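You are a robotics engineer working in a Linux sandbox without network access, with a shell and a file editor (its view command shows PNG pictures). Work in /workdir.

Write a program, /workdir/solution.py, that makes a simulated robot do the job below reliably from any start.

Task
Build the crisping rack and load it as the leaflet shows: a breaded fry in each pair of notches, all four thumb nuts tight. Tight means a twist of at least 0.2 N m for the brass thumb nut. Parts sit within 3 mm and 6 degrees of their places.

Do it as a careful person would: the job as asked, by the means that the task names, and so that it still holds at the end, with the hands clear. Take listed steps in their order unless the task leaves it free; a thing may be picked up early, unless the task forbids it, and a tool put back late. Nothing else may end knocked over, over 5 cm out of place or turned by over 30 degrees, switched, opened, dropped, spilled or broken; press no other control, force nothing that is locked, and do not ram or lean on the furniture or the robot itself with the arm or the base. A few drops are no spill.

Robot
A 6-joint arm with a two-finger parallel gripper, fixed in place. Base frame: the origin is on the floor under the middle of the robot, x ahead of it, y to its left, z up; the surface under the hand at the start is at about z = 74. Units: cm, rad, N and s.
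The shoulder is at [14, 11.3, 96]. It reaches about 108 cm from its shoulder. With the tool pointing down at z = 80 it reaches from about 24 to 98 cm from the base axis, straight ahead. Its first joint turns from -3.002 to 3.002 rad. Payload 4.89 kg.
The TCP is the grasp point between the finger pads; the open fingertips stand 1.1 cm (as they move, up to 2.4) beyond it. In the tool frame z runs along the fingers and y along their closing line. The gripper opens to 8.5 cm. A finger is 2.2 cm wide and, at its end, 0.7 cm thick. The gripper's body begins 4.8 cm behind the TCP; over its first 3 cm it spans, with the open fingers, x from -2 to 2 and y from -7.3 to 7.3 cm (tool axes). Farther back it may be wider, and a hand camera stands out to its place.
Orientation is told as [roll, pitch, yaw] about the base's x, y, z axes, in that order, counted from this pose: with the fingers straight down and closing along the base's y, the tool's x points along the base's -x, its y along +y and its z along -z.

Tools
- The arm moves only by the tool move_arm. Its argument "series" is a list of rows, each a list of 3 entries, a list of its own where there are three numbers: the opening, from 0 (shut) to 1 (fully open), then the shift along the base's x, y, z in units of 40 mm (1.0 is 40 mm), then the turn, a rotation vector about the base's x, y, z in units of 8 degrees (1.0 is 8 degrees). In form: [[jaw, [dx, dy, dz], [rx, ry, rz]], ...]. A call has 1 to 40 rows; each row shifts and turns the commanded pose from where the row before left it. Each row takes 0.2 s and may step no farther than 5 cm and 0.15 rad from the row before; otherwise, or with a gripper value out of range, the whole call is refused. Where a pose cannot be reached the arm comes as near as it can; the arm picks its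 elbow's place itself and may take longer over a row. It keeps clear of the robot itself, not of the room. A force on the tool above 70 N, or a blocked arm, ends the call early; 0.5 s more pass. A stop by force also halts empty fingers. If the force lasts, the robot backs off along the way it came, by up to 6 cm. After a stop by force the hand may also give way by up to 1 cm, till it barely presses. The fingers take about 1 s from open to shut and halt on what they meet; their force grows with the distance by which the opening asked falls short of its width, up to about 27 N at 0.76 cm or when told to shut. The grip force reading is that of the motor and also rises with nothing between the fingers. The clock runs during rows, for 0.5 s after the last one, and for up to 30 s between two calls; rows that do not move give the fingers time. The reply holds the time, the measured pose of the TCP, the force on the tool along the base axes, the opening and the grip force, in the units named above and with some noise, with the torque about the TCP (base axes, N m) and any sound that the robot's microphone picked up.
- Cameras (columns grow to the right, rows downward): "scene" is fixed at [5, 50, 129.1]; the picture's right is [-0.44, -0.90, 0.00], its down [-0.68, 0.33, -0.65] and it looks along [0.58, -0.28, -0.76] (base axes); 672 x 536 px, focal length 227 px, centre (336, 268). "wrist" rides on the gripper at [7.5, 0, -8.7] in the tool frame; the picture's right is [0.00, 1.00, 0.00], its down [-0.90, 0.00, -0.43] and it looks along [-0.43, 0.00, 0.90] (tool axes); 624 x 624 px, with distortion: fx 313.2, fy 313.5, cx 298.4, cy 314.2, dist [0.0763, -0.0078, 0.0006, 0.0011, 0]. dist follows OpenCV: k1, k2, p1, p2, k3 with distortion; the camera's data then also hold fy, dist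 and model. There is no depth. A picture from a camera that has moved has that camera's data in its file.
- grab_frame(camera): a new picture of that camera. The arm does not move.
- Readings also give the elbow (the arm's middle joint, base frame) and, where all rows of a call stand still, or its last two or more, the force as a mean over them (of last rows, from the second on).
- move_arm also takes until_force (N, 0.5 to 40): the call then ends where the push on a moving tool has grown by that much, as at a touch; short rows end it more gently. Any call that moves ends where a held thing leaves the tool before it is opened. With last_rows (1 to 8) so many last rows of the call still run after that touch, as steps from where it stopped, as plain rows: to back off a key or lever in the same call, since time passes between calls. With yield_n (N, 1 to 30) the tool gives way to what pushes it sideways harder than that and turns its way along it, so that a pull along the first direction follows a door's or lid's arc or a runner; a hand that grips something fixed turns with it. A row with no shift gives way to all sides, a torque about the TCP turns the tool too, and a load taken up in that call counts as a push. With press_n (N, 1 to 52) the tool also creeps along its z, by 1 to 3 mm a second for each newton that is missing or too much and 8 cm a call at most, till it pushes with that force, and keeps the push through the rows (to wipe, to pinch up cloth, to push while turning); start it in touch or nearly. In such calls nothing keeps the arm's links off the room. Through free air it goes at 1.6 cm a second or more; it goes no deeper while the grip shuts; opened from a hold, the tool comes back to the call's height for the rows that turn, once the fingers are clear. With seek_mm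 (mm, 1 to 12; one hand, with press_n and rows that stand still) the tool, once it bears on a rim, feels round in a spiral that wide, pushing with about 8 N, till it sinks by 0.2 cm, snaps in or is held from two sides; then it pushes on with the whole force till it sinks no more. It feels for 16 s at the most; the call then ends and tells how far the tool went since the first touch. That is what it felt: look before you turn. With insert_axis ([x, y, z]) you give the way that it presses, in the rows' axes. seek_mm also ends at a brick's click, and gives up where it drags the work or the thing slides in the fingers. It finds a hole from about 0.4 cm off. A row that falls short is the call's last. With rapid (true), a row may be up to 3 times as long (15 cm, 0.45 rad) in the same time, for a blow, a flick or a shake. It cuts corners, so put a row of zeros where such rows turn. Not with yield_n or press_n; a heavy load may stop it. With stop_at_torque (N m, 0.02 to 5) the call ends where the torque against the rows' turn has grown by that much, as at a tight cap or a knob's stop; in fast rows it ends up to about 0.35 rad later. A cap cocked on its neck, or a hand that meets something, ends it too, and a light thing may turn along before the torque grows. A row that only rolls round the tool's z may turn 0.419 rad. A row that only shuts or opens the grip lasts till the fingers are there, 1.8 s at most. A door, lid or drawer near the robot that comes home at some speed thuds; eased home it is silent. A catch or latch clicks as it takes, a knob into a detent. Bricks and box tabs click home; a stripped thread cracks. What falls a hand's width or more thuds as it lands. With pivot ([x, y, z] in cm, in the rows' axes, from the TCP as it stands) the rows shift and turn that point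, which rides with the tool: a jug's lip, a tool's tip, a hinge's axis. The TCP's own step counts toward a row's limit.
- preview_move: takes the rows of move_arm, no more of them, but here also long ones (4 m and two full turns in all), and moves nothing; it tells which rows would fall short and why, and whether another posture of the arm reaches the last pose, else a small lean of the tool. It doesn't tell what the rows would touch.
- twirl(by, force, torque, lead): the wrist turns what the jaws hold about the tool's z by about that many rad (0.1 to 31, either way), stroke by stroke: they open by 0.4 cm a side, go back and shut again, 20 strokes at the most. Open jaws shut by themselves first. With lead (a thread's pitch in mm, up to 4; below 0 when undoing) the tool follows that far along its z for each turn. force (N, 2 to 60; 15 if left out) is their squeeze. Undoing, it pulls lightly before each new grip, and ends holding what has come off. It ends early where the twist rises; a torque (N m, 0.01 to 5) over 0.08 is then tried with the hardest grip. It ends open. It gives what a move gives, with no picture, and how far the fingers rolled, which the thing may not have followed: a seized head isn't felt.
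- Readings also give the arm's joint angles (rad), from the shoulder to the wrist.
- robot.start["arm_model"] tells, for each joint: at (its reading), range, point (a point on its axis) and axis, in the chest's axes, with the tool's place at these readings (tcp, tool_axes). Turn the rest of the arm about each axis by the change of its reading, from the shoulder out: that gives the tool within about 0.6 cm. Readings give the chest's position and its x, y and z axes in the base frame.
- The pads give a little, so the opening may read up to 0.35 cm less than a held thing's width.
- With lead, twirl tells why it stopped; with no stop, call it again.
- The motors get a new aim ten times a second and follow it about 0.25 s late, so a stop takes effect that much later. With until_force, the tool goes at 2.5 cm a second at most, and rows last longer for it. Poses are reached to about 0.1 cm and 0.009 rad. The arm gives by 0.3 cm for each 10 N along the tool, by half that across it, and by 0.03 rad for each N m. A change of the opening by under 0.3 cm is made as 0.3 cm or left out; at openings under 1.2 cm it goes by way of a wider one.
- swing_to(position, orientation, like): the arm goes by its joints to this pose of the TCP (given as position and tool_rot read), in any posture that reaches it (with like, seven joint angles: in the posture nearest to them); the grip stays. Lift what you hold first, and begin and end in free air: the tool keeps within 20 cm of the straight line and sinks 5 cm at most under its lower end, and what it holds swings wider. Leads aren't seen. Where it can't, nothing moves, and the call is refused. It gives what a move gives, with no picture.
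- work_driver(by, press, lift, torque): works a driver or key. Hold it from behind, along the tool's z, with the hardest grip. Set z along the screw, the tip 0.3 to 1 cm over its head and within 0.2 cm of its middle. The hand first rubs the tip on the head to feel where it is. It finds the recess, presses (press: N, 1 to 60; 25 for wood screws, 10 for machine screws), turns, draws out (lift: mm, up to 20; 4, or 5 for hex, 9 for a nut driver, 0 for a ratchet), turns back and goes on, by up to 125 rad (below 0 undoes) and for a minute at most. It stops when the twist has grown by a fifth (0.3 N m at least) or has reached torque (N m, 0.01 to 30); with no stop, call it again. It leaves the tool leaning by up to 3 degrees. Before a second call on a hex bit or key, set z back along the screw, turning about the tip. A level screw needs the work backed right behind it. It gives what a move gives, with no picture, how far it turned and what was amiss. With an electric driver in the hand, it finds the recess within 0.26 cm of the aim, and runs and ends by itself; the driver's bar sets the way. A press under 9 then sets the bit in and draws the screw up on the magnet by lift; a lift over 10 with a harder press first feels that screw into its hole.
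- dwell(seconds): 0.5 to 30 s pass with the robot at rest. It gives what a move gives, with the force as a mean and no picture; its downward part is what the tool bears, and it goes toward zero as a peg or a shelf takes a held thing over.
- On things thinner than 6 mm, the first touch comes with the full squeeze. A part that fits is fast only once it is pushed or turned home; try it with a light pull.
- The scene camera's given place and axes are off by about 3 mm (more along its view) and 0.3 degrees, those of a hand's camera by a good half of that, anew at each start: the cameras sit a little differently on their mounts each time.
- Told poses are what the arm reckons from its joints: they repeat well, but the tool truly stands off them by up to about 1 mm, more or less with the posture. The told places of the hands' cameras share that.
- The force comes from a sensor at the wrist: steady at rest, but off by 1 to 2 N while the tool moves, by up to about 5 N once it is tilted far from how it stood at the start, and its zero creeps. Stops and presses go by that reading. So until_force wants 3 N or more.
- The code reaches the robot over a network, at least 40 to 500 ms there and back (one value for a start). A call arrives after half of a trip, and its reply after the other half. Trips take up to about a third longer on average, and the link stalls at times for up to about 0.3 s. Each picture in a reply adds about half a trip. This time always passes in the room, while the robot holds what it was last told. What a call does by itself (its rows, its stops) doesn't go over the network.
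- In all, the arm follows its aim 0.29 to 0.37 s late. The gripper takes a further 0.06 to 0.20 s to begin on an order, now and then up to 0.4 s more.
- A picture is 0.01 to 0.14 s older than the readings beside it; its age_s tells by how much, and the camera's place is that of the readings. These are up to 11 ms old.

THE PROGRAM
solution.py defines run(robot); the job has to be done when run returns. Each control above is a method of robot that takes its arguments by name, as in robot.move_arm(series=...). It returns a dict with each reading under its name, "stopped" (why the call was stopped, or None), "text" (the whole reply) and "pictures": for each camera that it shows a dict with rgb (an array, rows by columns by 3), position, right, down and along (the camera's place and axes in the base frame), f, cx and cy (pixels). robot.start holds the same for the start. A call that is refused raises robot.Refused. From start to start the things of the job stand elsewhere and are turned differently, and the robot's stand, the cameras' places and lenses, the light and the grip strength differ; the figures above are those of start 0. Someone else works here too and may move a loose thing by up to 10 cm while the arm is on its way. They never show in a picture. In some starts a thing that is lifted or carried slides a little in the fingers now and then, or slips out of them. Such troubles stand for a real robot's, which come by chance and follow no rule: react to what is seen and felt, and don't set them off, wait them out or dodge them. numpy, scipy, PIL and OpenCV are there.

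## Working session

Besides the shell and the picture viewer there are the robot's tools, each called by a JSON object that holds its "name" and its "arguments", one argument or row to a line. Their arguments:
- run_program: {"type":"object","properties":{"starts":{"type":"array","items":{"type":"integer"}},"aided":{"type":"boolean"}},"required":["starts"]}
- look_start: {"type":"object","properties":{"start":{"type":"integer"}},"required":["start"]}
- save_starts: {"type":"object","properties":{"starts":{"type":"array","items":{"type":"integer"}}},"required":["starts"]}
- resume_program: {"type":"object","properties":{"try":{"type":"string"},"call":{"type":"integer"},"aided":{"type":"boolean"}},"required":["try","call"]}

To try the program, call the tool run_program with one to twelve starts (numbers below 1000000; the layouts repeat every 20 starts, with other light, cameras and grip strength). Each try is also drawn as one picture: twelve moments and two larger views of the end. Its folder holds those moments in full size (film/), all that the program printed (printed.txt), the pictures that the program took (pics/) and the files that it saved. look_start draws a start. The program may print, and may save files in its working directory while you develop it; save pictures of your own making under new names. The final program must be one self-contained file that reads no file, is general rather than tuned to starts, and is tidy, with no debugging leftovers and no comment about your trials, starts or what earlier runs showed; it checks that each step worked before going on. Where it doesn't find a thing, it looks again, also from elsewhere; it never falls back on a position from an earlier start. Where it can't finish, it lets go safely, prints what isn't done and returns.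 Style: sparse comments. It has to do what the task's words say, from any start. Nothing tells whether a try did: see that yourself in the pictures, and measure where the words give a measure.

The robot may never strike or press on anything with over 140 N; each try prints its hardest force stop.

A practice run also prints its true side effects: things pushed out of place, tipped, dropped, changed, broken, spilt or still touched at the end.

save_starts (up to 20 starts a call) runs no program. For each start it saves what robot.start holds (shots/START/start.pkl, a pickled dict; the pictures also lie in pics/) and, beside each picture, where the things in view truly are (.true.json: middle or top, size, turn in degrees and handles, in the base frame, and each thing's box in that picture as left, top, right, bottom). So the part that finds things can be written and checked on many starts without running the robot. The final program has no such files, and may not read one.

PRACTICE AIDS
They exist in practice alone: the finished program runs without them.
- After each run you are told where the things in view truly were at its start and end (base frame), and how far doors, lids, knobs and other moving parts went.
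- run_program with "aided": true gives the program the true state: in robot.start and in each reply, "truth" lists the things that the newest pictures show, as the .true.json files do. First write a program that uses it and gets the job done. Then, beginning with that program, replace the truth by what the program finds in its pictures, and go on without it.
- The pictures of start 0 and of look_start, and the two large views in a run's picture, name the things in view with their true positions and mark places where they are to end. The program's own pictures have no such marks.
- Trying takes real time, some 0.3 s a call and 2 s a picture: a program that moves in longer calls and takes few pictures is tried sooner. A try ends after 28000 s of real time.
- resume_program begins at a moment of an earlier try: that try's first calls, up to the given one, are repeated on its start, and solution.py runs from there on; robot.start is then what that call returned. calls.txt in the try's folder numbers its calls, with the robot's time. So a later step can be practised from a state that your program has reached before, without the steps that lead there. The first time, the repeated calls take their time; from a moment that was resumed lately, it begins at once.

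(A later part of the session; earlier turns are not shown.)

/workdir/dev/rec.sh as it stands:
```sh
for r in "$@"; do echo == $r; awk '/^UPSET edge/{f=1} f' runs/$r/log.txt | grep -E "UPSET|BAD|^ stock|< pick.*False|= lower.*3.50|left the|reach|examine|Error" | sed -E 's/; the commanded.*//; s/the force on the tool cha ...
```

{"name": "run_program", "arguments": {
  "starts": [201,207,208,103,4,15],
  "aided": true
}}

```text
start 201: the program ran to its end; ended at 1440 s after 766 calls; force stops 0; side effects: none; picture: runs/031_start201/film.png
truly, at the start (base frame, cm): drip pan middle [66.2, 23.1, 79.6], turned -48.0 degrees; notched rail middle [31.4, 33.1, 74.9], turned -49.0 degrees; rack spacer middle [60.9, 57.9, 76.0], turned 13.0 degrees; notched rail middle [35.8, 37.9, 74.9], turned -43.0 degrees; rack spacer middle [48.9, 60.3, 76.0], turned 57.0 degrees; notched rail middle [39.4, 43.7, 74.9], turned -42.0 degrees; rack spacer middle [54.1, 47.0, 76.0], turned -26.0 degrees; notched rail middle [46.7, 47.1, 74.9], turned -46.0 degrees; rack spacer middle [68.4, 45.5, 76.0], turned 164.0 degrees; breaded fry middle [79.7, 2.7, 75.3], turned -43.0 degrees; breaded fry middle [83.4, -0.9, 75.3], turned -47.0 degrees; breaded fry middle [87.1, -4.6, 75.3], turned -44.0 degrees; breaded fry middle [90.8, -8.2, 75.3], turned -48.0 degrees; breaded fry middle [89.1, 12.3, 75.3], turned -46.0 degrees; breaded fry middle [92.8, 8.6, 75.3], turned -42.0 degrees; breaded fry middle [96.5, 5.0, 75.3], turned -47.0 degrees
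truly, at the end (base frame, cm): drip pan middle [66.2, 23.1, 79.6], turned -48.0 degrees; notched rail middle [63.6, 20.6, 82.9], turned -48.0 degrees; rack spacer middle [76.7, 17.0, 80.0], turned 21.0 degrees; notched rail middle [63.6, 20.6, 77.1], turned -48.0 degrees; rack spacer middle [71.3, 12.1, 80.0], turned 55.0 degrees; notched rail middle [68.9, 25.5, 82.9], turned -48.0 degrees; rack spacer middle [55.8, 29.1, 80.0], turned -15.0 degrees; notched rail middle [68.9, 25.5, 77.1], turned -48.0 degrees; rack spacer middle [61.1, 34.0, 80.0], turned 176.0 degrees; breaded fry middle [61.8, 27.9, 77.9], turned -47.0 degrees; breaded fry middle [83.4, -0.9, 75.3], turned -47.0 degrees; breaded fry middle [88.3, -3.7, 75.3], turned -44.0 degrees; breaded fry middle [67.6, 21.3, 83.7], turned -48.0 degrees; breaded fry middle [70.7, 18.2, 77.9], turned -48.0 degrees; breaded fry middle [70.7, 18.2, 83.7], turned -48.0 degrees; breaded fry middle [64.7, 24.7, 77.9], turned -48.0 degrees
Stopped: a fry would not go into its place
Not done: 4 of the thumb nuts, 2 of the upper fries

start 207: the program ran to its end; ended at 530 s after 265 calls; force stops 0; side effects: none; picture: runs/031_start207/film.png
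truly, at the start (base frame, cm): drip pan middle [73.0, 32.3, 79.6], turned -45.0 degrees; notched rail middle [36.9, 39.4, 74.9], turned -39.0 degrees; rack spacer middle [62.0, 71.6, 76.0], turned -45.0 degrees; notched rail middle [44.3, 45.3, 74.9], turned -45.0 degrees; rack spacer middle [55.8, 55.4, 76.0], turned -125.0 degrees; notched rail middle [47.3, 50.0, 74.9], turned -42.0 degrees; rack spacer middle [71.9, 51.0, 76.0], turned -90.0 degrees; notched rail middle [50.8, 53.5, 74.9], turned -44.0 degrees; rack spacer middle [78.4, 44.0, 76.0], turned -35.0 degrees; breaded fry middle [87.0, 9.2, 75.3], turned -51.0 degrees; breaded fry middle [90.2, 5.1, 75.3], turned -55.0 degrees; breaded fry middle [93.3, 0.9, 75.3], turned -52.0 degrees; breaded fry middle [96.5, -3.2, 75.3], turned -56.0 degrees; breaded fry middle [97.7, 17.3, 75.3], turned -54.0 degrees; breaded fry middle [100.8, 13.2, 75.3], turned -50.0 degrees; breaded fry middle [104.0, 9.0, 75.3], turned -55.0 degrees
truly, at the end (base frame, cm): drip pan middle [73.0, 32.3, 79.6], turned -45.0 degrees; notched rail middle [70.5, 29.7, 82.9], turned -45.0 degrees; rack spacer middle [78.6, 21.6, 80.0], turned -45.0 degrees; notched rail middle [70.5, 29.7, 77.1], turned -45.0 degrees; rack spacer middle [83.7, 26.7, 80.0], turned -125.0 degrees; notched rail middle [75.6, 34.8, 77.1], turned -45.0 degrees; rack spacer middle [67.4, 42.9, 80.0], turned -67.0 degrees; notched rail middle [75.6, 34.8, 82.9], turned -45.0 degrees; rack spacer middle [62.4, 37.8, 80.0], turned -22.0 degrees; breaded fry middle [77.7, 27.6, 77.9], turned -45.0 degrees; breaded fry middle [68.3, 36.9, 77.9], turned -45.0 degrees; breaded fry middle [68.3, 36.8, 83.7], turned -45.0 degrees; breaded fry middle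 [71.5, 33.7, 83.7], turned -45.0 degrees; breaded fry middle [74.5, 30.6, 83.7], turned -45.0 degrees; breaded fry middle [77.6, 27.5, 83.7], turned -45.0 degrees; breaded fry middle [71.5, 33.7, 77.9], turned -45.0 degrees
Not done: 4 of the thumb nuts

start 208: the program ran to its end; ended at 535 s after 271 calls; force stops 0; side effects: none; picture: runs/031_start208/film.png
truly, at the start (base frame, cm): drip pan middle [78.9, 27.1, 79.6], turned -45.0 degrees; notched rail middle [41.9, 36.1, 74.9], turned -41.0 degrees; rack spacer middle [64.5, 22.1, 76.0], turned -125.0 degrees; notched rail middle [46.0, 43.4, 74.9], turned -41.0 degrees; rack spacer middle [37.9, 32.8, 76.0], turned -166.0 degrees; notched rail middle [50.5, 47.3, 74.9], turned -47.0 degrees; rack spacer middle [49.5, 62.2, 76.0], turned 155.0 degrees; notched rail middle [58.7, 48.2, 74.9], turned -53.0 degrees; rack spacer middle [62.7, 65.0, 76.0], turned 98.0 degrees; breaded fry middle [85.3, -1.5, 75.3], turned -34.0 degrees; breaded fry middle [89.5, -4.6, 75.3], turned -38.0 degrees; breaded fry middle [93.7, -7.6, 75.3], turned -35.0 degrees; breaded fry middle [97.9, -10.7, 75.3], turned -39.0 degrees; breaded fry middle [93.1, 9.3, 75.3], turned -37.0 degrees; breaded fry middle [97.3, 6.3, 75.3], turned -33.0 degrees; breaded fry middle [101.5, 3.2, 75.3], turned -38.0 degrees
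truly, at the end (base frame, cm): drip pan middle [78.9, 27.0, 79.6], turned -45.0 degrees; notched rail middle [76.4, 24.4, 82.9], turned -45.0 degrees; rack spacer middle [68.2, 32.5, 80.0], turned -95.0 degrees; notched rail middle [76.4, 24.4, 77.1], turned -45.0 degrees; rack spacer middle [84.5, 16.3, 80.0], turned -156.0 degrees; notched rail middle [81.4, 29.6, 82.9], turned -45.0 degrees; rack spacer middle [89.6, 21.5, 80.0], turned 158.0 degrees; notched rail middle [81.5, 29.6, 77.1], turned 135.0 degrees; rack spacer middle [73.3, 37.6, 80.0], turned 116.0 degrees; breaded fry middle [74.2, 31.8, 77.9], turned -45.0 degrees; breaded fry middle [77.2, 28.4, 83.7], turned -45.0 degrees; breaded fry middle [80.5, 25.5, 83.7], turned -45.0 degrees; breaded fry middle [77.4, 28.6, 77.9], turned -45.0 degrees; breaded fry middle [83.6, 22.4, 77.9], turned -45.0 degrees; breaded fry middle [83.6, 22.4, 83.7], turned -45.0 degrees; breaded fry middle [80.5, 25.5, 77.9], turned -45.0 degrees
Not done: 4 of the thumb nuts

start 103: the program ran to its end; ended at 1273 s after 725 calls; force stops 0; side effects: none; picture: runs/031_start103/film.png
truly, at the start (base frame, cm): drip pan middle [71.0, 26.3, 79.6], turned -44.0 degrees; notched rail middle [42.4, 30.0, 74.9], turned -43.0 degrees; rack spacer middle [61.2, 49.7, 76.0], turned 111.0 degrees; notched rail middle [29.6, 35.3, 74.9], turned 142.0 degrees; rack spacer middle [36.2, 44.0, 76.0], turned 129.0 degrees; notched rail middle [76.7, 43.8, 74.9], turned -47.0 degrees; rack spacer middle [68.9, 45.3, 76.0], turned -118.0 degrees; notched rail middle [47.4, 44.0, 74.9], turned -53.0 degrees; rack spacer middle [57.5, 53.1, 76.0], turned -42.0 degrees; breaded fry middle [80.3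, -2.9, 75.3], turned -30.0 degrees; breaded fry middle [84.8, -5.7, 75.3], turned -34.0 degrees; breaded fry middle [89.2, -8.4, 75.3], turned -31.0 degrees; breaded fry middle [93.6, -11.2, 75.3], turned -35.0 degrees; breaded fry middle [87.4, 8.4, 75.3], turned -33.0 degrees; breaded fry middle [91.8, 5.7, 75.3], turned -29.0 degrees; breaded fry middle [96.3, 2.9, 75.3], turned -34.0 degrees
truly, at the end (base frame, cm): drip pan middle [71.0, 26.3, 79.6], turned -44.0 degrees; notched rail middle [68.5, 23.7, 82.9], turned -44.0 degrees; rack spacer middle [60.2, 31.7, 80.0], turned 158.0 degrees; notched rail middle [73.6, 28.9, 82.9], turned 136.0 degrees; rack spacer middle [76.8, 15.6, 80.0], turned 129.0 degrees; notched rail middle [73.5, 28.8, 77.1], turned -44.0 degrees; rack spacer middle [65.3, 36.8, 80.0], turned -113.0 degrees; notched rail middle [68.5, 23.6, 77.1], turned -44.0 degrees; rack spacer middle [81.7, 20.8, 80.0], turned -21.0 degrees; breaded fry middle [80.3, -2.9, 75.3], turned -30.0 degrees; breaded fry middle [84.8, -5.7, 75.3], turned -34.0 degrees; breaded fry middle [89.8, -8.5, 75.3], turned -32.0 degrees; breaded fry middle [76.3, 22.0, 83.7], turned -44.0 degrees; breaded fry middle [75.7, 21.6, 77.9], turned -44.0 degrees; breaded fry middle [66.2, 30.9, 77.9], turned -44.0 degrees; breaded fry middle [69.4, 27.8, 77.9], turned -44.0 degrees
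Stopped: a fry would not go into its place
Not done: 4 of the thumb nuts, 4 of the upper fries

start 4: the program ran to its end; ended at 630 s after 259 calls; force stops 0; side effects: none; picture: runs/031_start4/film.png
truly, at the start (base frame, cm): drip pan middle [47.8, 27.6, 79.6], turned -41.0 degrees; notched rail middle [16.2, 41.8, 74.9], turned -48.0 degrees; rack spacer middle [8.9, 40.0, 76.0], turned -132.0 degrees; notched rail middle [31.1, 64.9, 74.9], turned 84.0 degrees; rack spacer middle [34.7, 51.3, 76.0], turned -30.0 degrees; notched rail middle [21.8, 45.7, 74.9], turned -53.0 degrees; rack spacer middle [13.2, 37.8, 76.0], turned -76.0 degrees; notched rail middle [25.9, 51.3, 74.9], turned -46.0 degrees; rack spacer middle [27.7, 29.6, 76.0], turned 171.0 degrees; breaded fry middle [58.1, -2.6, 75.3], turned -38.0 degrees; breaded fry middle [62.1, -5.9, 75.3], turned -42.0 degrees; breaded fry middle [66.1, -9.2, 75.3], turned -39.0 degrees; breaded fry middle [70.1, -12.5, 75.3], turned -43.0 degrees; breaded fry middle [66.6, 7.8, 75.3], turned -41.0 degrees; breaded fry middle [70.6, 4.4, 75.3], turned -37.0 degrees; breaded fry middle [74.6, 1.1, 75.3], turned -42.0 degrees
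truly, at the end (base frame, cm): drip pan middle [47.8, 27.6, 79.6], turned -41.0 degrees; notched rail middle [45.4, 24.9, 82.9], turned 139.0 degrees; rack spacer middle [54.0, 17.3, 80.0], turned 171.0 degrees; notched rail middle [45.4, 24.9, 77.1], turned -41.0 degrees; rack spacer middle [41.5, 37.8, 80.0], turned -18.0 degrees; notched rail middle [50.2, 30.3, 77.1], turned 139.0 degrees; rack spacer middle [58.8, 22.7, 80.0], turned -108.0 degrees; notched rail middle [50.2, 30.3, 82.9], turned 139.0 degrees; rack spacer middle [36.8, 32.5, 80.0], turned 173.0 degrees; breaded fry middle [42.7, 31.8, 83.7], turned -41.0 degrees; breaded fry middle [46.1, 29.0, 83.7], turned -41.0 degrees; breaded fry middle [49.4, 26.0, 83.7], turned -41.0 degrees; breaded fry middle [52.7, 23.2, 83.7], turned -41.0 degrees; breaded fry middle [52.8, 23.2, 77.9], turned -41.0 degrees; breaded fry middle [42.8, 31.9, 77.9], turned -41.0 degrees; breaded fry middle [46.1, 28.9, 77.9], turned -42.0 degrees
Not done: 4 of the thumb nuts

start 15: the program ran to its end; ended at 1304 s after 617 calls; force stops 0; side effects: none; picture: runs/031_start15/film.png
truly, at the start (base frame, cm): drip pan middle [63.7, 21.6, 79.6], turned -48.0 degrees; notched rail middle [25.9, 29.8, 74.9], turned -46.0 degrees; rack spacer middle [59.9, 43.7, 76.0], turned 19.0 degrees; notched rail middle [31.6, 32.7, 74.9], turned -48.0 degrees; rack spacer middle [55.4, 40.8, 76.0], turned -79.0 degrees; notched rail middle [37.4, 37.3, 74.9], turned -37.0 degrees; rack spacer middle [40.4, 56.4, 76.0], turned -50.0 degrees; notched rail middle [42.0, 44.8, 74.9], turned -34.0 degrees; rack spacer middle [43.9, 20.3, 76.0], turned -98.0 degrees; breaded fry middle [74.1, -5.3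, 75.3], turned -32.0 degrees; breaded fry middle [78.4, -8.2, 75.3], turned -36.0 degrees; breaded fry middle [82.7, -11.1, 75.3], turned -33.0 degrees; breaded fry middle [86.9, -14.1, 75.3], turned -37.0 degrees; breaded fry middle [81.7, 5.8, 75.3], turned -35.0 degrees; breaded fry middle [85.9, 2.9, 75.3], turned -31.0 degrees; breaded fry middle [90.2, -0.1, 75.3], turned -36.0 degrees
truly, at the end (base frame, cm): drip pan middle [63.7, 21.6, 79.6], turned -48.0 degrees; notched rail middle [25.9, 29.8, 74.9], turned -46.0 degrees; rack spacer middle [59.9, 43.7, 76.0], turned 19.0 degrees; notched rail middle [31.6, 32.7, 74.9], turned -48.0 degrees; rack spacer middle [55.4, 40.8, 76.0], turned -79.0 degrees; notched rail middle [66.4, 24.0, 77.1], turned -48.0 degrees; rack spacer middle [40.4, 56.4, 76.0], turned -50.0 degrees; notched rail middle [61.0, 19.1, 77.1], turned -48.0 degrees; rack spacer middle [43.9, 20.3, 76.0], turned -98.0 degrees; breaded fry middle [74.1, -5.3, 75.3], turned -32.0 degrees; breaded fry middle [78.4, -8.2, 75.3], turned -36.0 degrees; breaded fry middle [82.7, -11.1, 75.3], turned -33.0 degrees; breaded fry middle [86.9, -14.1, 75.3], turned -37.0 degrees; breaded fry middle [68.1, 16.6, 77.9], turned -48.0 degrees; breaded fry middle [85.9, 2.9, 75.3], turned -31.0 degrees; breaded fry middle [91.2, 0.2, 75.3], turned -36.0 degrees
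Stopped: a fry would not go into its place
Not done: 3 of the lower fries, 4 of the spacers, 2 of the upper rails, 4 of the thumb nuts, 4 of the upper fries
```

```bash
cd /workdir; for s in 201 103 15; do echo == $s; tac runs/031_start$s/log.txt | awk '{print} /^> fill/{exit}' | tac | grep -v "move_arm [0-9]*  t\|picture\|stock" | sed -E 's/0.000 0.000 //g' | cut -c1-210 | head -36; done
```

```text
== 201
> fill fry (<2.20 0.00 9.70|1.571> <6.60 0.00 9.70|1.571>)
 > pick fry<87.16 -4.48 75.30|0.809> <2.20 0.00 9.70|1.571>
  = close_in fry<87.15 -4.55 75.30|0.811> <2.20 0.00 9.70|1.571> -> grasp(1.12 <86.61 -5.12 77.37|0.000 -0.600 0.811> 3.3 fry) 
  #225 move_arm 5 {'until_force': 4.0} t 467.3 [86.6, -5.13, 77.27] [-0.002, -0.6, 0.81] F [0.4, 1.2, 1.6] gap 3.31 0.1 
  = lower <86.61 -5.12 77.37|0.000 -0.600 0.811> 4.00 -> 0.00 
 < pick -> True 
 > place <2.20 0.00 9.70|1.571>
  > line_up <2.20 0.00 9.70|1.571> 3.14
   = see_held view -> True sup 1.00 seen 0.81 held <0.42 0.02 2.16|-0.001 0.597 -0.003> at <62.21 22.42 87.28|-0.005 -0.003 0.747>
   = follow_pan view -> False sup 0.40 seen 0.36 <66.24 23.11 74.00|2.310>
   > spot_pan
    TRUE breaded fry [71.6, 25.2, 105.8] -69.0 34
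   < spot_pan -> view 
   = see_held view -> True sup 0.99 seen 0.80 held <0.41 0.02 2.17|-0.000 0.597 -0.002> at <62.15 22.36 87.35|-0.005 0.000 0.739>
   = follow_pan view -> False sup 0.42 seen 0.36 <66.21 23.10 74.00|2.310>
   > spot_pan
   < spot_pan -> view 
   = see_held view -> True sup 1.00 seen 0.81 held <0.40 0.02 2.18|0.001 0.598 -0.001> at <62.17 22.38 87.39|-0.001 -0.002 0.740>
   = follow_pan view -> False sup 0.39 seen 0.36 <66.23 23.10 74.00|2.311>
   > spot_pan
   < spot_pan -> view 
   = see_held view -> True sup 1.00 seen 0.81 held <0.37 0.02 2.21|0.001 0.596 -0.000> at <62.17 22.38 87.32|-0.002 -0.005 0.737>
   = follow_pan view -> False sup 0.34 seen 0.35 <66.24 23.10 74.00|2.310>
   > spot_pan
   < spot_pan -> view 
  < line_up -> None 
 < place -> False 
 > put_down
  #250 move_arm 11 {'until_force': 3.5} t 510.6 [86.56, -5.13, 77.29] [-0.005, -0.602, 0.813] F [1.7, 1.2, 2.3] gap 1.71 5.8 stopped in row 11: the force on the tool changed by as much as was asked; the command
  = lower <86.61 -5.12 77.07|0.000 -0.600 0.811> 3.50 -> 0.22 
 < put_down -> None 
 > search fry
  TRUE breaded fry [67.7, 21.3, 77.9] -48.0 0
  TRUE brass thumb nut [56.0, 15.4, 74.8] 2.0 0
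  TRUE brass thumb nut [58.9, 45.5, 74.8] 62.0 0
 < search {'everywhere': False} -> True 
== 103
> fill fry (<-6.60 0.00 9.70|1.571> <-2.20 0.00 9.70|1.571> <2.20 0.00 9.70|1.571> <6.60 0.00 9.70|1.571>)
 > pick fry<93.68 -11.29 75.30|0.933> <-6.60 0.00 9.70|1.571>
  = close_in fry<93.59 -11.24 75.30|0.960> <-6.60 0.00 9.70|1.571> -> grasp(0.66 <93.24 -11.74 77.41|0.000 -0.450 0.960> 3.3 fry) 
  #193 move_arm 5 {'until_force': 4.0} t 394.2 [93.22, -11.71, 77.31] [0.002, -0.452, 0.963] F [0.5, 1.3, 0.3] gap 3.32 0.0 
  = lower <93.24 -11.74 77.41|0.000 -0.450 0.960> 4.00 -> 0.00 
 < pick -> True 
 > place <-6.60 0.00 9.70|1.571>
  > line_up <-6.60 0.00 9.70|1.571> 3.14
   = see_held view -> True sup 0.99 seen 0.82 held <0.30 -0.07 2.23|0.002 0.436 0.003> at <73.38 19.12 87.26|0.003 -0.015 0.800>
   = follow_pan view -> True sup 0.61 seen 0.48 <70.97 26.11 74.00|2.355>
  < line_up -> <75.11 21.00 85.85|0.001 -0.436 0.786> 
  > lay <75.11 21.00 85.85|0.001 -0.436 0.786>
   #199 move_arm 7 {'until_force': 3.5} t 405.9 [75.13, 20.97, 85.89] [0.002, -0.433, 0.791] F [0.4, 0.9, 0.1] gap 1.72 5.9 
   = lower <75.11 21.00 85.93|0.001 -0.436 0.786> 3.50 -> 0.00 
  < lay -> True 
 < place -> True 
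 > check fry <-6.60 0.00 9.70|1.571> None
  TRUE breaded fry [75.5, 21.4, 83.7] -45.0 0
  = follow_pan view -> True sup 0.94 seen 0.84 <70.98 26.22 74.00|2.369>
  = seated view fry <-6.60 0.00 9.70|1.571> -> (False <75.47 21.30 83.70|-2.359>) sup 0.80 seen 1.00
  = follow_pan view -> True sup 1.00 seen 0.54 <70.96 26.22 74.00|2.369>
  = seated view fry <-6.60 0.00 9.70|1.571> -> (False <75.56 21.43 83.70|-2.352>) sup 0.64 seen 1.00
 < check -> False 
 > search fry
 < search {'everywhere': False} -> False 
 > pick fry<89.16 -8.49 75.30|1.034> <-6.60 0.00 9.70|1.571>
  = close_in fry<89.19 -8.49 75.30|1.030> <-6.60 0.00 9.70|1.571> -> grasp(1.00 <88.88 -9.01 77.41|-0.000 -0.450 1.030> 3.3 fry) 
  #213 move_arm 5 {'until_force': 4.0} t 432.4 [88.87, -9.01, 77.28] [0.004, -0.45, 1.03] F [1.1, 1.0, 0.0] gap 3.28 0.0 
  = lower <88.88 -9.01 77.41|-0.000 -0.450 1.030> 4.00 -> 0.00 
 < pick -> True 
 > place <-6.60 0.00 9.70|1.571>
  > line_up <-6.60 0.00 9.70|1.571> 3.14
   = see_held view -> True sup 0.98 seen 0.82 held <0.29 -0.06 2.11|0.001 0.442 0.002> at <73.26 19.09 87.22|0.003 -0.010 0.792>
   = follow_pan view -> True sup 0.64 seen 0.48 <71.00 26.18 74.00|2.360>
  < line_up -> <75.19 21.11 85.73|0.001 -0.442 0.791> 
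  > lay <75.19 21.11 85.73|0.001 -0.442 0.791>
== 15
> fill fry (<-2.20 0.00 3.90|1.571> <2.20 0.00 3.90|1.571> <6.60 0.00 3.90|1.571>)
 > pick fry<94.58 -3.12 75.30|0.984> <-2.20 0.00 3.90|1.571>
  = close_in fry<94.59 -3.05 75.30|0.986> <-2.20 0.00 3.90|1.571> -> grasp(1.37 <94.15 -3.71 77.37|0.000 -0.600 0.986> 3.3 fry) 
  #65 move_arm 5 {'until_force': 4.0} t 147.0 [94.14, -3.69, 77.27] [-0.003, -0.599, 0.982] F [-0.1, 2.0, 0.7] gap 3.35 0.3 
  = lower <94.15 -3.71 77.37|0.000 -0.600 0.986> 4.00 -> 0.00 
 < pick -> True 
 > place <-2.20 0.00 3.90|1.571>
  > line_up <-2.20 0.00 3.90|1.571> 3.14
   = see_held view -> True sup 1.00 seen 0.84 held <0.41 -0.00 2.21|0.000 0.591 -0.000> at <62.67 17.57 87.19|0.002 -0.013 0.733>
   = follow_pan view -> True sup 0.60 seen 0.70 <63.62 21.47 74.00|2.299>
  < line_up -> <64.42 19.23 79.97|0.001 -0.591 0.727> 
  > lay <64.42 19.23 79.97|0.001 -0.591 0.727>
   #71 move_arm 18 {'until_force': 3.5} t 161.7 [64.43, 19.26, 79.94] [0.003, -0.593, 0.731] F [-0.6, 1.3, 1.3] gap 1.73 5.7 
   = lower <64.42 19.23 80.05|0.001 -0.591 0.727> 3.50 -> 0.00 
  < lay -> True 
 < place -> True 
 > check fry <-2.20 0.00 3.90|1.571> None
  = follow_pan view -> True sup 0.95 seen 0.93 <63.68 21.50 74.00|2.304>
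  = seated view fry <-2.20 0.00 3.90|1.571> -> (False <64.92 19.65 77.90|-2.420>) sup 0.87 seen 1.00
  = follow_pan view -> True sup 0.98 seen 0.68 <63.71 21.46 74.00|2.304>
  = seated view fry <-2.20 0.00 3.90|1.571> -> (False <64.97 19.76 77.90|-2.425>) sup 0.67 seen 1.00
 < check -> False 
 > search fry
 < search {'everywhere': False} -> False 
 > pick fry<90.26 -0.13 75.30|0.936> <-2.20 0.00 3.90|1.571>
  = close_in fry<90.28 -0.12 75.30|0.935> <-2.20 0.00 3.90|1.571> -> grasp(1.71 <89.81 -0.76 77.37|0.000 -0.600 0.935> 3.3 fry) 
  #85 move_arm 5 {'until_force': 4.0} t 191.5 [89.73, -0.76, 77.28] [0.001, -0.602, 0.936] F [-0.2, 2.1, 1.1] gap 3.33 0.0 
  = lower <89.81 -0.76 77.37|0.000 -0.600 0.935> 4.00 -> 0.00 
 < pick -> True 
 > place <-2.20 0.00 3.90|1.571>
  > line_up <-2.20 0.00 3.90|1.571> 3.14
   TRUE breaded fry [62.6, 17.5, 87.3] -48.0 0
   = see_held view -> True sup 0.98 seen 0.83 held <0.39 -0.01 2.28|0.000 0.595 -0.001> at <62.70 17.55 87.19|-0.006 -0.007 0.737>
   = follow_pan view -> True sup 0.63 seen 0.72 <63.63 21.48 74.00|2.300>
  < line_up -> <64.38 19.20 80.01|0.001 -0.595 0.728> 
  > lay <64.38 19.20 80.01|0.001 -0.595 0.728>
```

```bash
cd /workdir; cat dev/lib.py | head -60; grep -n -B4 "follow_pan view -> False" runs/031_start201/log.txt | head -8 | cut -c1-200;  grep -n -B4 "sup 0.60 seen 0.70" runs/031_start15/log.txt | head -8 | cut -c1-200; grep -n -B4 "sup 0.61 seen 0.48" runs/031_start103/log.txt | head -8 | cut -c1-200
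```

```text
import glob, json, pickle, sys, time, os
import numpy as np, cv2
np.set_printoptions(precision=3,suppress=True,linewidth=170)
for _f in sorted(glob.glob('/workdir/dev/p[12]*.py')): exec(compile(open(_f).read(),_f,'exec'))
def picture(f):
    d=json.load(open(f.replace('.png','.json'))); d['rgb']=cv2.imread(f)[:,:,::-1].copy(); return d
def files(run): return sorted(glob.glob(f'/workdir/runs/{run}/pics/*_wrist.png'),key=lambda f:int(f.split('/')[-1].split('_')[0]))
_s=pickle.load(open('/workdir/shots/0/start.pkl','rb'))
_T=pose(_s['position'],*_s['tool_rot'][::-1]); _T[:3,:3]=_T[:3,:3]@FINGERS_DOWN
CAM=inv(_T)@camera_pose(_s['pictures']['wrist'])
def load(f,gap=8.5,mount=np.eye(4)):
    p=picture(f); return View(p,camera_pose(p)@inv(CAM),gap,mount)
def truth(run): return json.load(open(f'/workdir/runs/{run}/truth.json'))
def true_pan(run):
    t=[t for t in truth(run) if t['name']=='drip pan'][0]; return pose(t['centre'][:2]+[74.0],np.radians(t['yaw']))
def canvas(v,k=2): return cv2.resize(v.rgb.clip(0,255).astype(np.uint8)[:,:,::-1],None,fx=k,fy=k,interpolation=cv2.INTER_CUBIC)
def dots(im,px,k=2,c=(0,255,0),r=1):
    for p in np.reshape(px,(-1,2)):
        if np.all(np.abs(p)<5000): cv2.circle(im,tuple(int(round(((q+.5)*k-.5)*8)) for q in p),r*8,c,-1,cv2.LINE_AA,3)
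def draw(im,v,outlines,T,k=2,c=(0,255,0),r=1):
    for o in outlines:
        P=o.trace(v.eye,T)[0]
        if len(P): dots(im,v.project(apply(T,P)),k,c,r)
def sheet(ims,cols,f='/workdir/dev/a.jpg'):
    ims=list(ims)
    while len(ims)%cols: ims.append(ims[0]*0)
    cv2.imwrite(f,np.vstack([np.hstack(ims[i:i+cols]) for i in range(0,len(ims),cols)]),[1,92])
SURVEYS=[f'008_start{s}' for s in (7,8,11,13,18,19,4,12)]
def survey(run):
    V=[load(f) for f in files(run)[1:]]
    M,pan,ok=calibrate(V,true_pan(run)); return V,M,pan,ok
def true_things(run,name):
    return [pose(t['centre'],np.radians(t['yaw']+(90 if 'fry' in name else 0))) for t in truth(run) if t['name']==name]
602-   #227 move_arm 8  t 471.5 [86.59, -5.12, 89.3] [-0.002, -0.6, 0.81] F [1.4, 1.4, 0.7] gap 1.71 5.5 
603-   #228 move_arm 14  t 475.2 [61.58, 21.82, 89.3] [-0.005, -0.6, 0.747] F [1.0, 1.1, 1.3] gap 1.71 5.8 
604-   #229 picture wrist
605-   = see_held view -> True sup 1.00 seen 0.81 held <0.42 0.02 2.16|-0.001 0.597 -0.003> at <62.21 22.42 87.28|-0.005 -0.003 0.747>
606:   = follow_pan view -> False sup 0.40 seen 0.36 <66.24 23.11 74.00|0.000 0.000 2.310>
--
612-   < spot_pan -> view 
613-   #233 move_arm 10  t 482.5 [61.51, 21.76, 89.37] [-0.005, -0.597, 0.74] F [0.8, 1.8, 1.0] gap 1.71 6.3 
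181-   #67 move_arm 8  t 151.3 [94.15, -3.7, 89.23] [-0.003, -0.597, 0.993] F [-0.7, 1.7, 0.9] gap 1.73 5.8 
182-   #68 move_arm 15  t 155.2 [61.99, 16.95, 89.25] [0.003, -0.604, 0.731] F [-0.3, 1.5, 0.6] gap 1.73 5.7 
183-   #69 picture wrist
184-   = see_held view -> True sup 1.00 seen 0.84 held <0.41 -0.00 2.21|0.000 0.591 -0.000> at <62.67 17.57 87.19|0.002 -0.013 0.733>
185:   = follow_pan view -> True sup 0.60 seen 0.70 <63.62 21.47 74.00|0.000 0.000 2.299>
521-   #195 move_arm 8  t 398.3 [93.25, -11.7, 89.43] [0.0, -0.452, 0.963] F [0.9, 1.3, -0.6] gap 1.72 5.4 
522-   #196 move_arm 14  t 401.8 [72.85, 18.65, 89.4] [0.004, -0.451, 0.801] F [0.8, 1.2, -0.2] gap 1.72 5.8 
523-   #197 picture wrist
524-   = see_held view -> True sup 0.99 seen 0.82 held <0.30 -0.07 2.23|0.002 0.436 0.003> at <73.38 19.12 87.26|0.003 -0.015 0.800>
525:   = follow_pan view -> True sup 0.61 seen 0.48 <70.97 26.11 74.00|0.000 0.000 2.355>
--
603-   #230 move_arm 2  t 455.8 [75.12, 21.08, 89.46] [0.002, -0.427, 0.784] F [0.8, 0.6, -0.3] gap 1.72 7.3 
604-   #231 move_arm 3  t 457.1 [72.7, 18.54, 89.46] [0.002, -0.429, 0.783] F [0.9, 1.2, -0.2] gap 1.72 7.3 
```

```bash
cd /workdir; ls; ls dev; wc -l dev/p*.py; cat dev/mk.sh; cat dev/p1_head.py
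```

```text
dev
pics
runs
shots
solution.py
start0
a.jpg
a.png
b.png
bak1
bak2
base.py
c.png
cal0.pkl
cam.py
collect.py
digest.py
ed.py
exp10.py
exp2.py
exp3.py
exp4.py
exp5.py
exp6.py
exp7.py
exp8.py
exp9.py
gt26.pkl
lib.py
loglib.py
m_scene_0.jpg
m_scene_12.jpg
m_scene_18.jpg
m_scene_6.jpg
m_wrist_0.jpg
m_wrist_12.jpg
m_wrist_18.jpg
m_wrist_6.jpg
mk.sh
mo.py
mont.py
off.py
p1_head.py
p2a_view.py
p2b_parts.py
p2c_find.py
p3_arm.py
p4_job.py
p9_dev.py
quick.py
rail.py
rec.sh
rec2.py
rec3.py
show.py
t1.py
t10.py
t11.py
t12.py
t13.py
t14.py
t15.py
t16.py
t17.py
t2.py
t20.py
t21.py
t22.py
t23.py
t24.py
t25.py
t26.py
t27.py
t28.py
t29.py
t3.py
t30.py
t31.py
t32.py
t33.py
t34.py
t35.py
t36.py
t37.py
t38.py
t39.py
t4.py
t40.py
t5.py
t6.py
t7.py
t8.py
t9.py
working.py
   84 dev/p1_head.py
  228 dev/p2a_view.py
  127 dev/p2b_parts.py
  221 dev/p2c_find.py
  139 dev/p3_arm.py
  717 dev/p4_job.py
   85 dev/p9_dev.py
 1601 total
cd /workdir; cat dev/p1_head.py dev/p2a_view.py dev/p2b_parts.py dev/p2c_find.py dev/p3_arm.py dev/p4*.py > solution.py
[ "$1" = final ] || cat dev/p9_dev.py >> solution.py
python3 -m pyflakes solution.py 2>/dev/null; python3 -c "import ast;ast.parse(open('solution.py').read())"; wc -l solution.py
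"""Builds the crisping rack and loads it. Units: cm, rad, N. Poses are 4 x 4 matrices."""
import collections
import copy
import itertools

import cv2
import numpy as np
from scipy import fft, ndimage
from scipy.spatial import Delaunay, cKDTree
from scipy.spatial.transform import Rotation

TABLE = 74.0
UP = np.array([0.0, 0.0, 1.0])
FINGERS_DOWN = np.diag([-1.0, 1.0, -1.0])
FULL_GAP = 8.5


class Trouble(Exception):
    pass


def pose(p=(0, 0, 0), yaw=0.0, pitch=0.0, roll=0.0):
    T = np.eye(4)
    T[:3, :3] = Rotation.from_euler("xyz", [roll, pitch, yaw]).as_matrix()
    T[:3, 3] = p
    return T


def tool_pose(p, yaw, lean=0.0):
    """The hand camera looks towards yaw; a positive lean points the fingers that way too."""
    T = pose(p, yaw, -lean)
    T[:3, :3] = T[:3, :3] @ FINGERS_DOWN
    return T


def nudge(v):
    T = np.eye(4)
    T[:3, :3] = Rotation.from_rotvec(v[3:]).as_matrix()
    T[:3, 3] = v[:3]
    return T


def shifted(T, d):
    T = T.copy()
    T[:3, 3] += d
    return T


def at_height(T, z):
    return shifted(T, UP * (z - T[2, 3]))


def apply(T, points):
    return np.asarray(points, float) @ T[:3, :3].T + T[:3, 3]


def inv(T):
    return np.linalg.inv(T)


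def unit(v):
    return v / np.maximum(np.linalg.norm(v, axis=-1, keepdims=True), 1e-9)


def heading(a):
    return np.array([np.cos(a), np.sin(a), 0.0])


def wrap(a, period=2 * np.pi):
    return (a + period / 2) % period - period / 2


def yaw_of(T):
    """The turn about the vertical, read from the y axis, which leaning leaves alone."""
    return np.arctan2(-T[0, 1], T[1, 1])


def apart(a, b):
    return float(np.hypot(a[0] - b[0], a[1] - b[1]))


def tip_reach(gap):
    """How far the fingertips stand beyond the TCP."""
    return float(np.interp(gap, [2.5, 3.4, 5.1, 7.0, 8.5], [2.42, 2.36, 2.12, 1.65, 1.12]))
```

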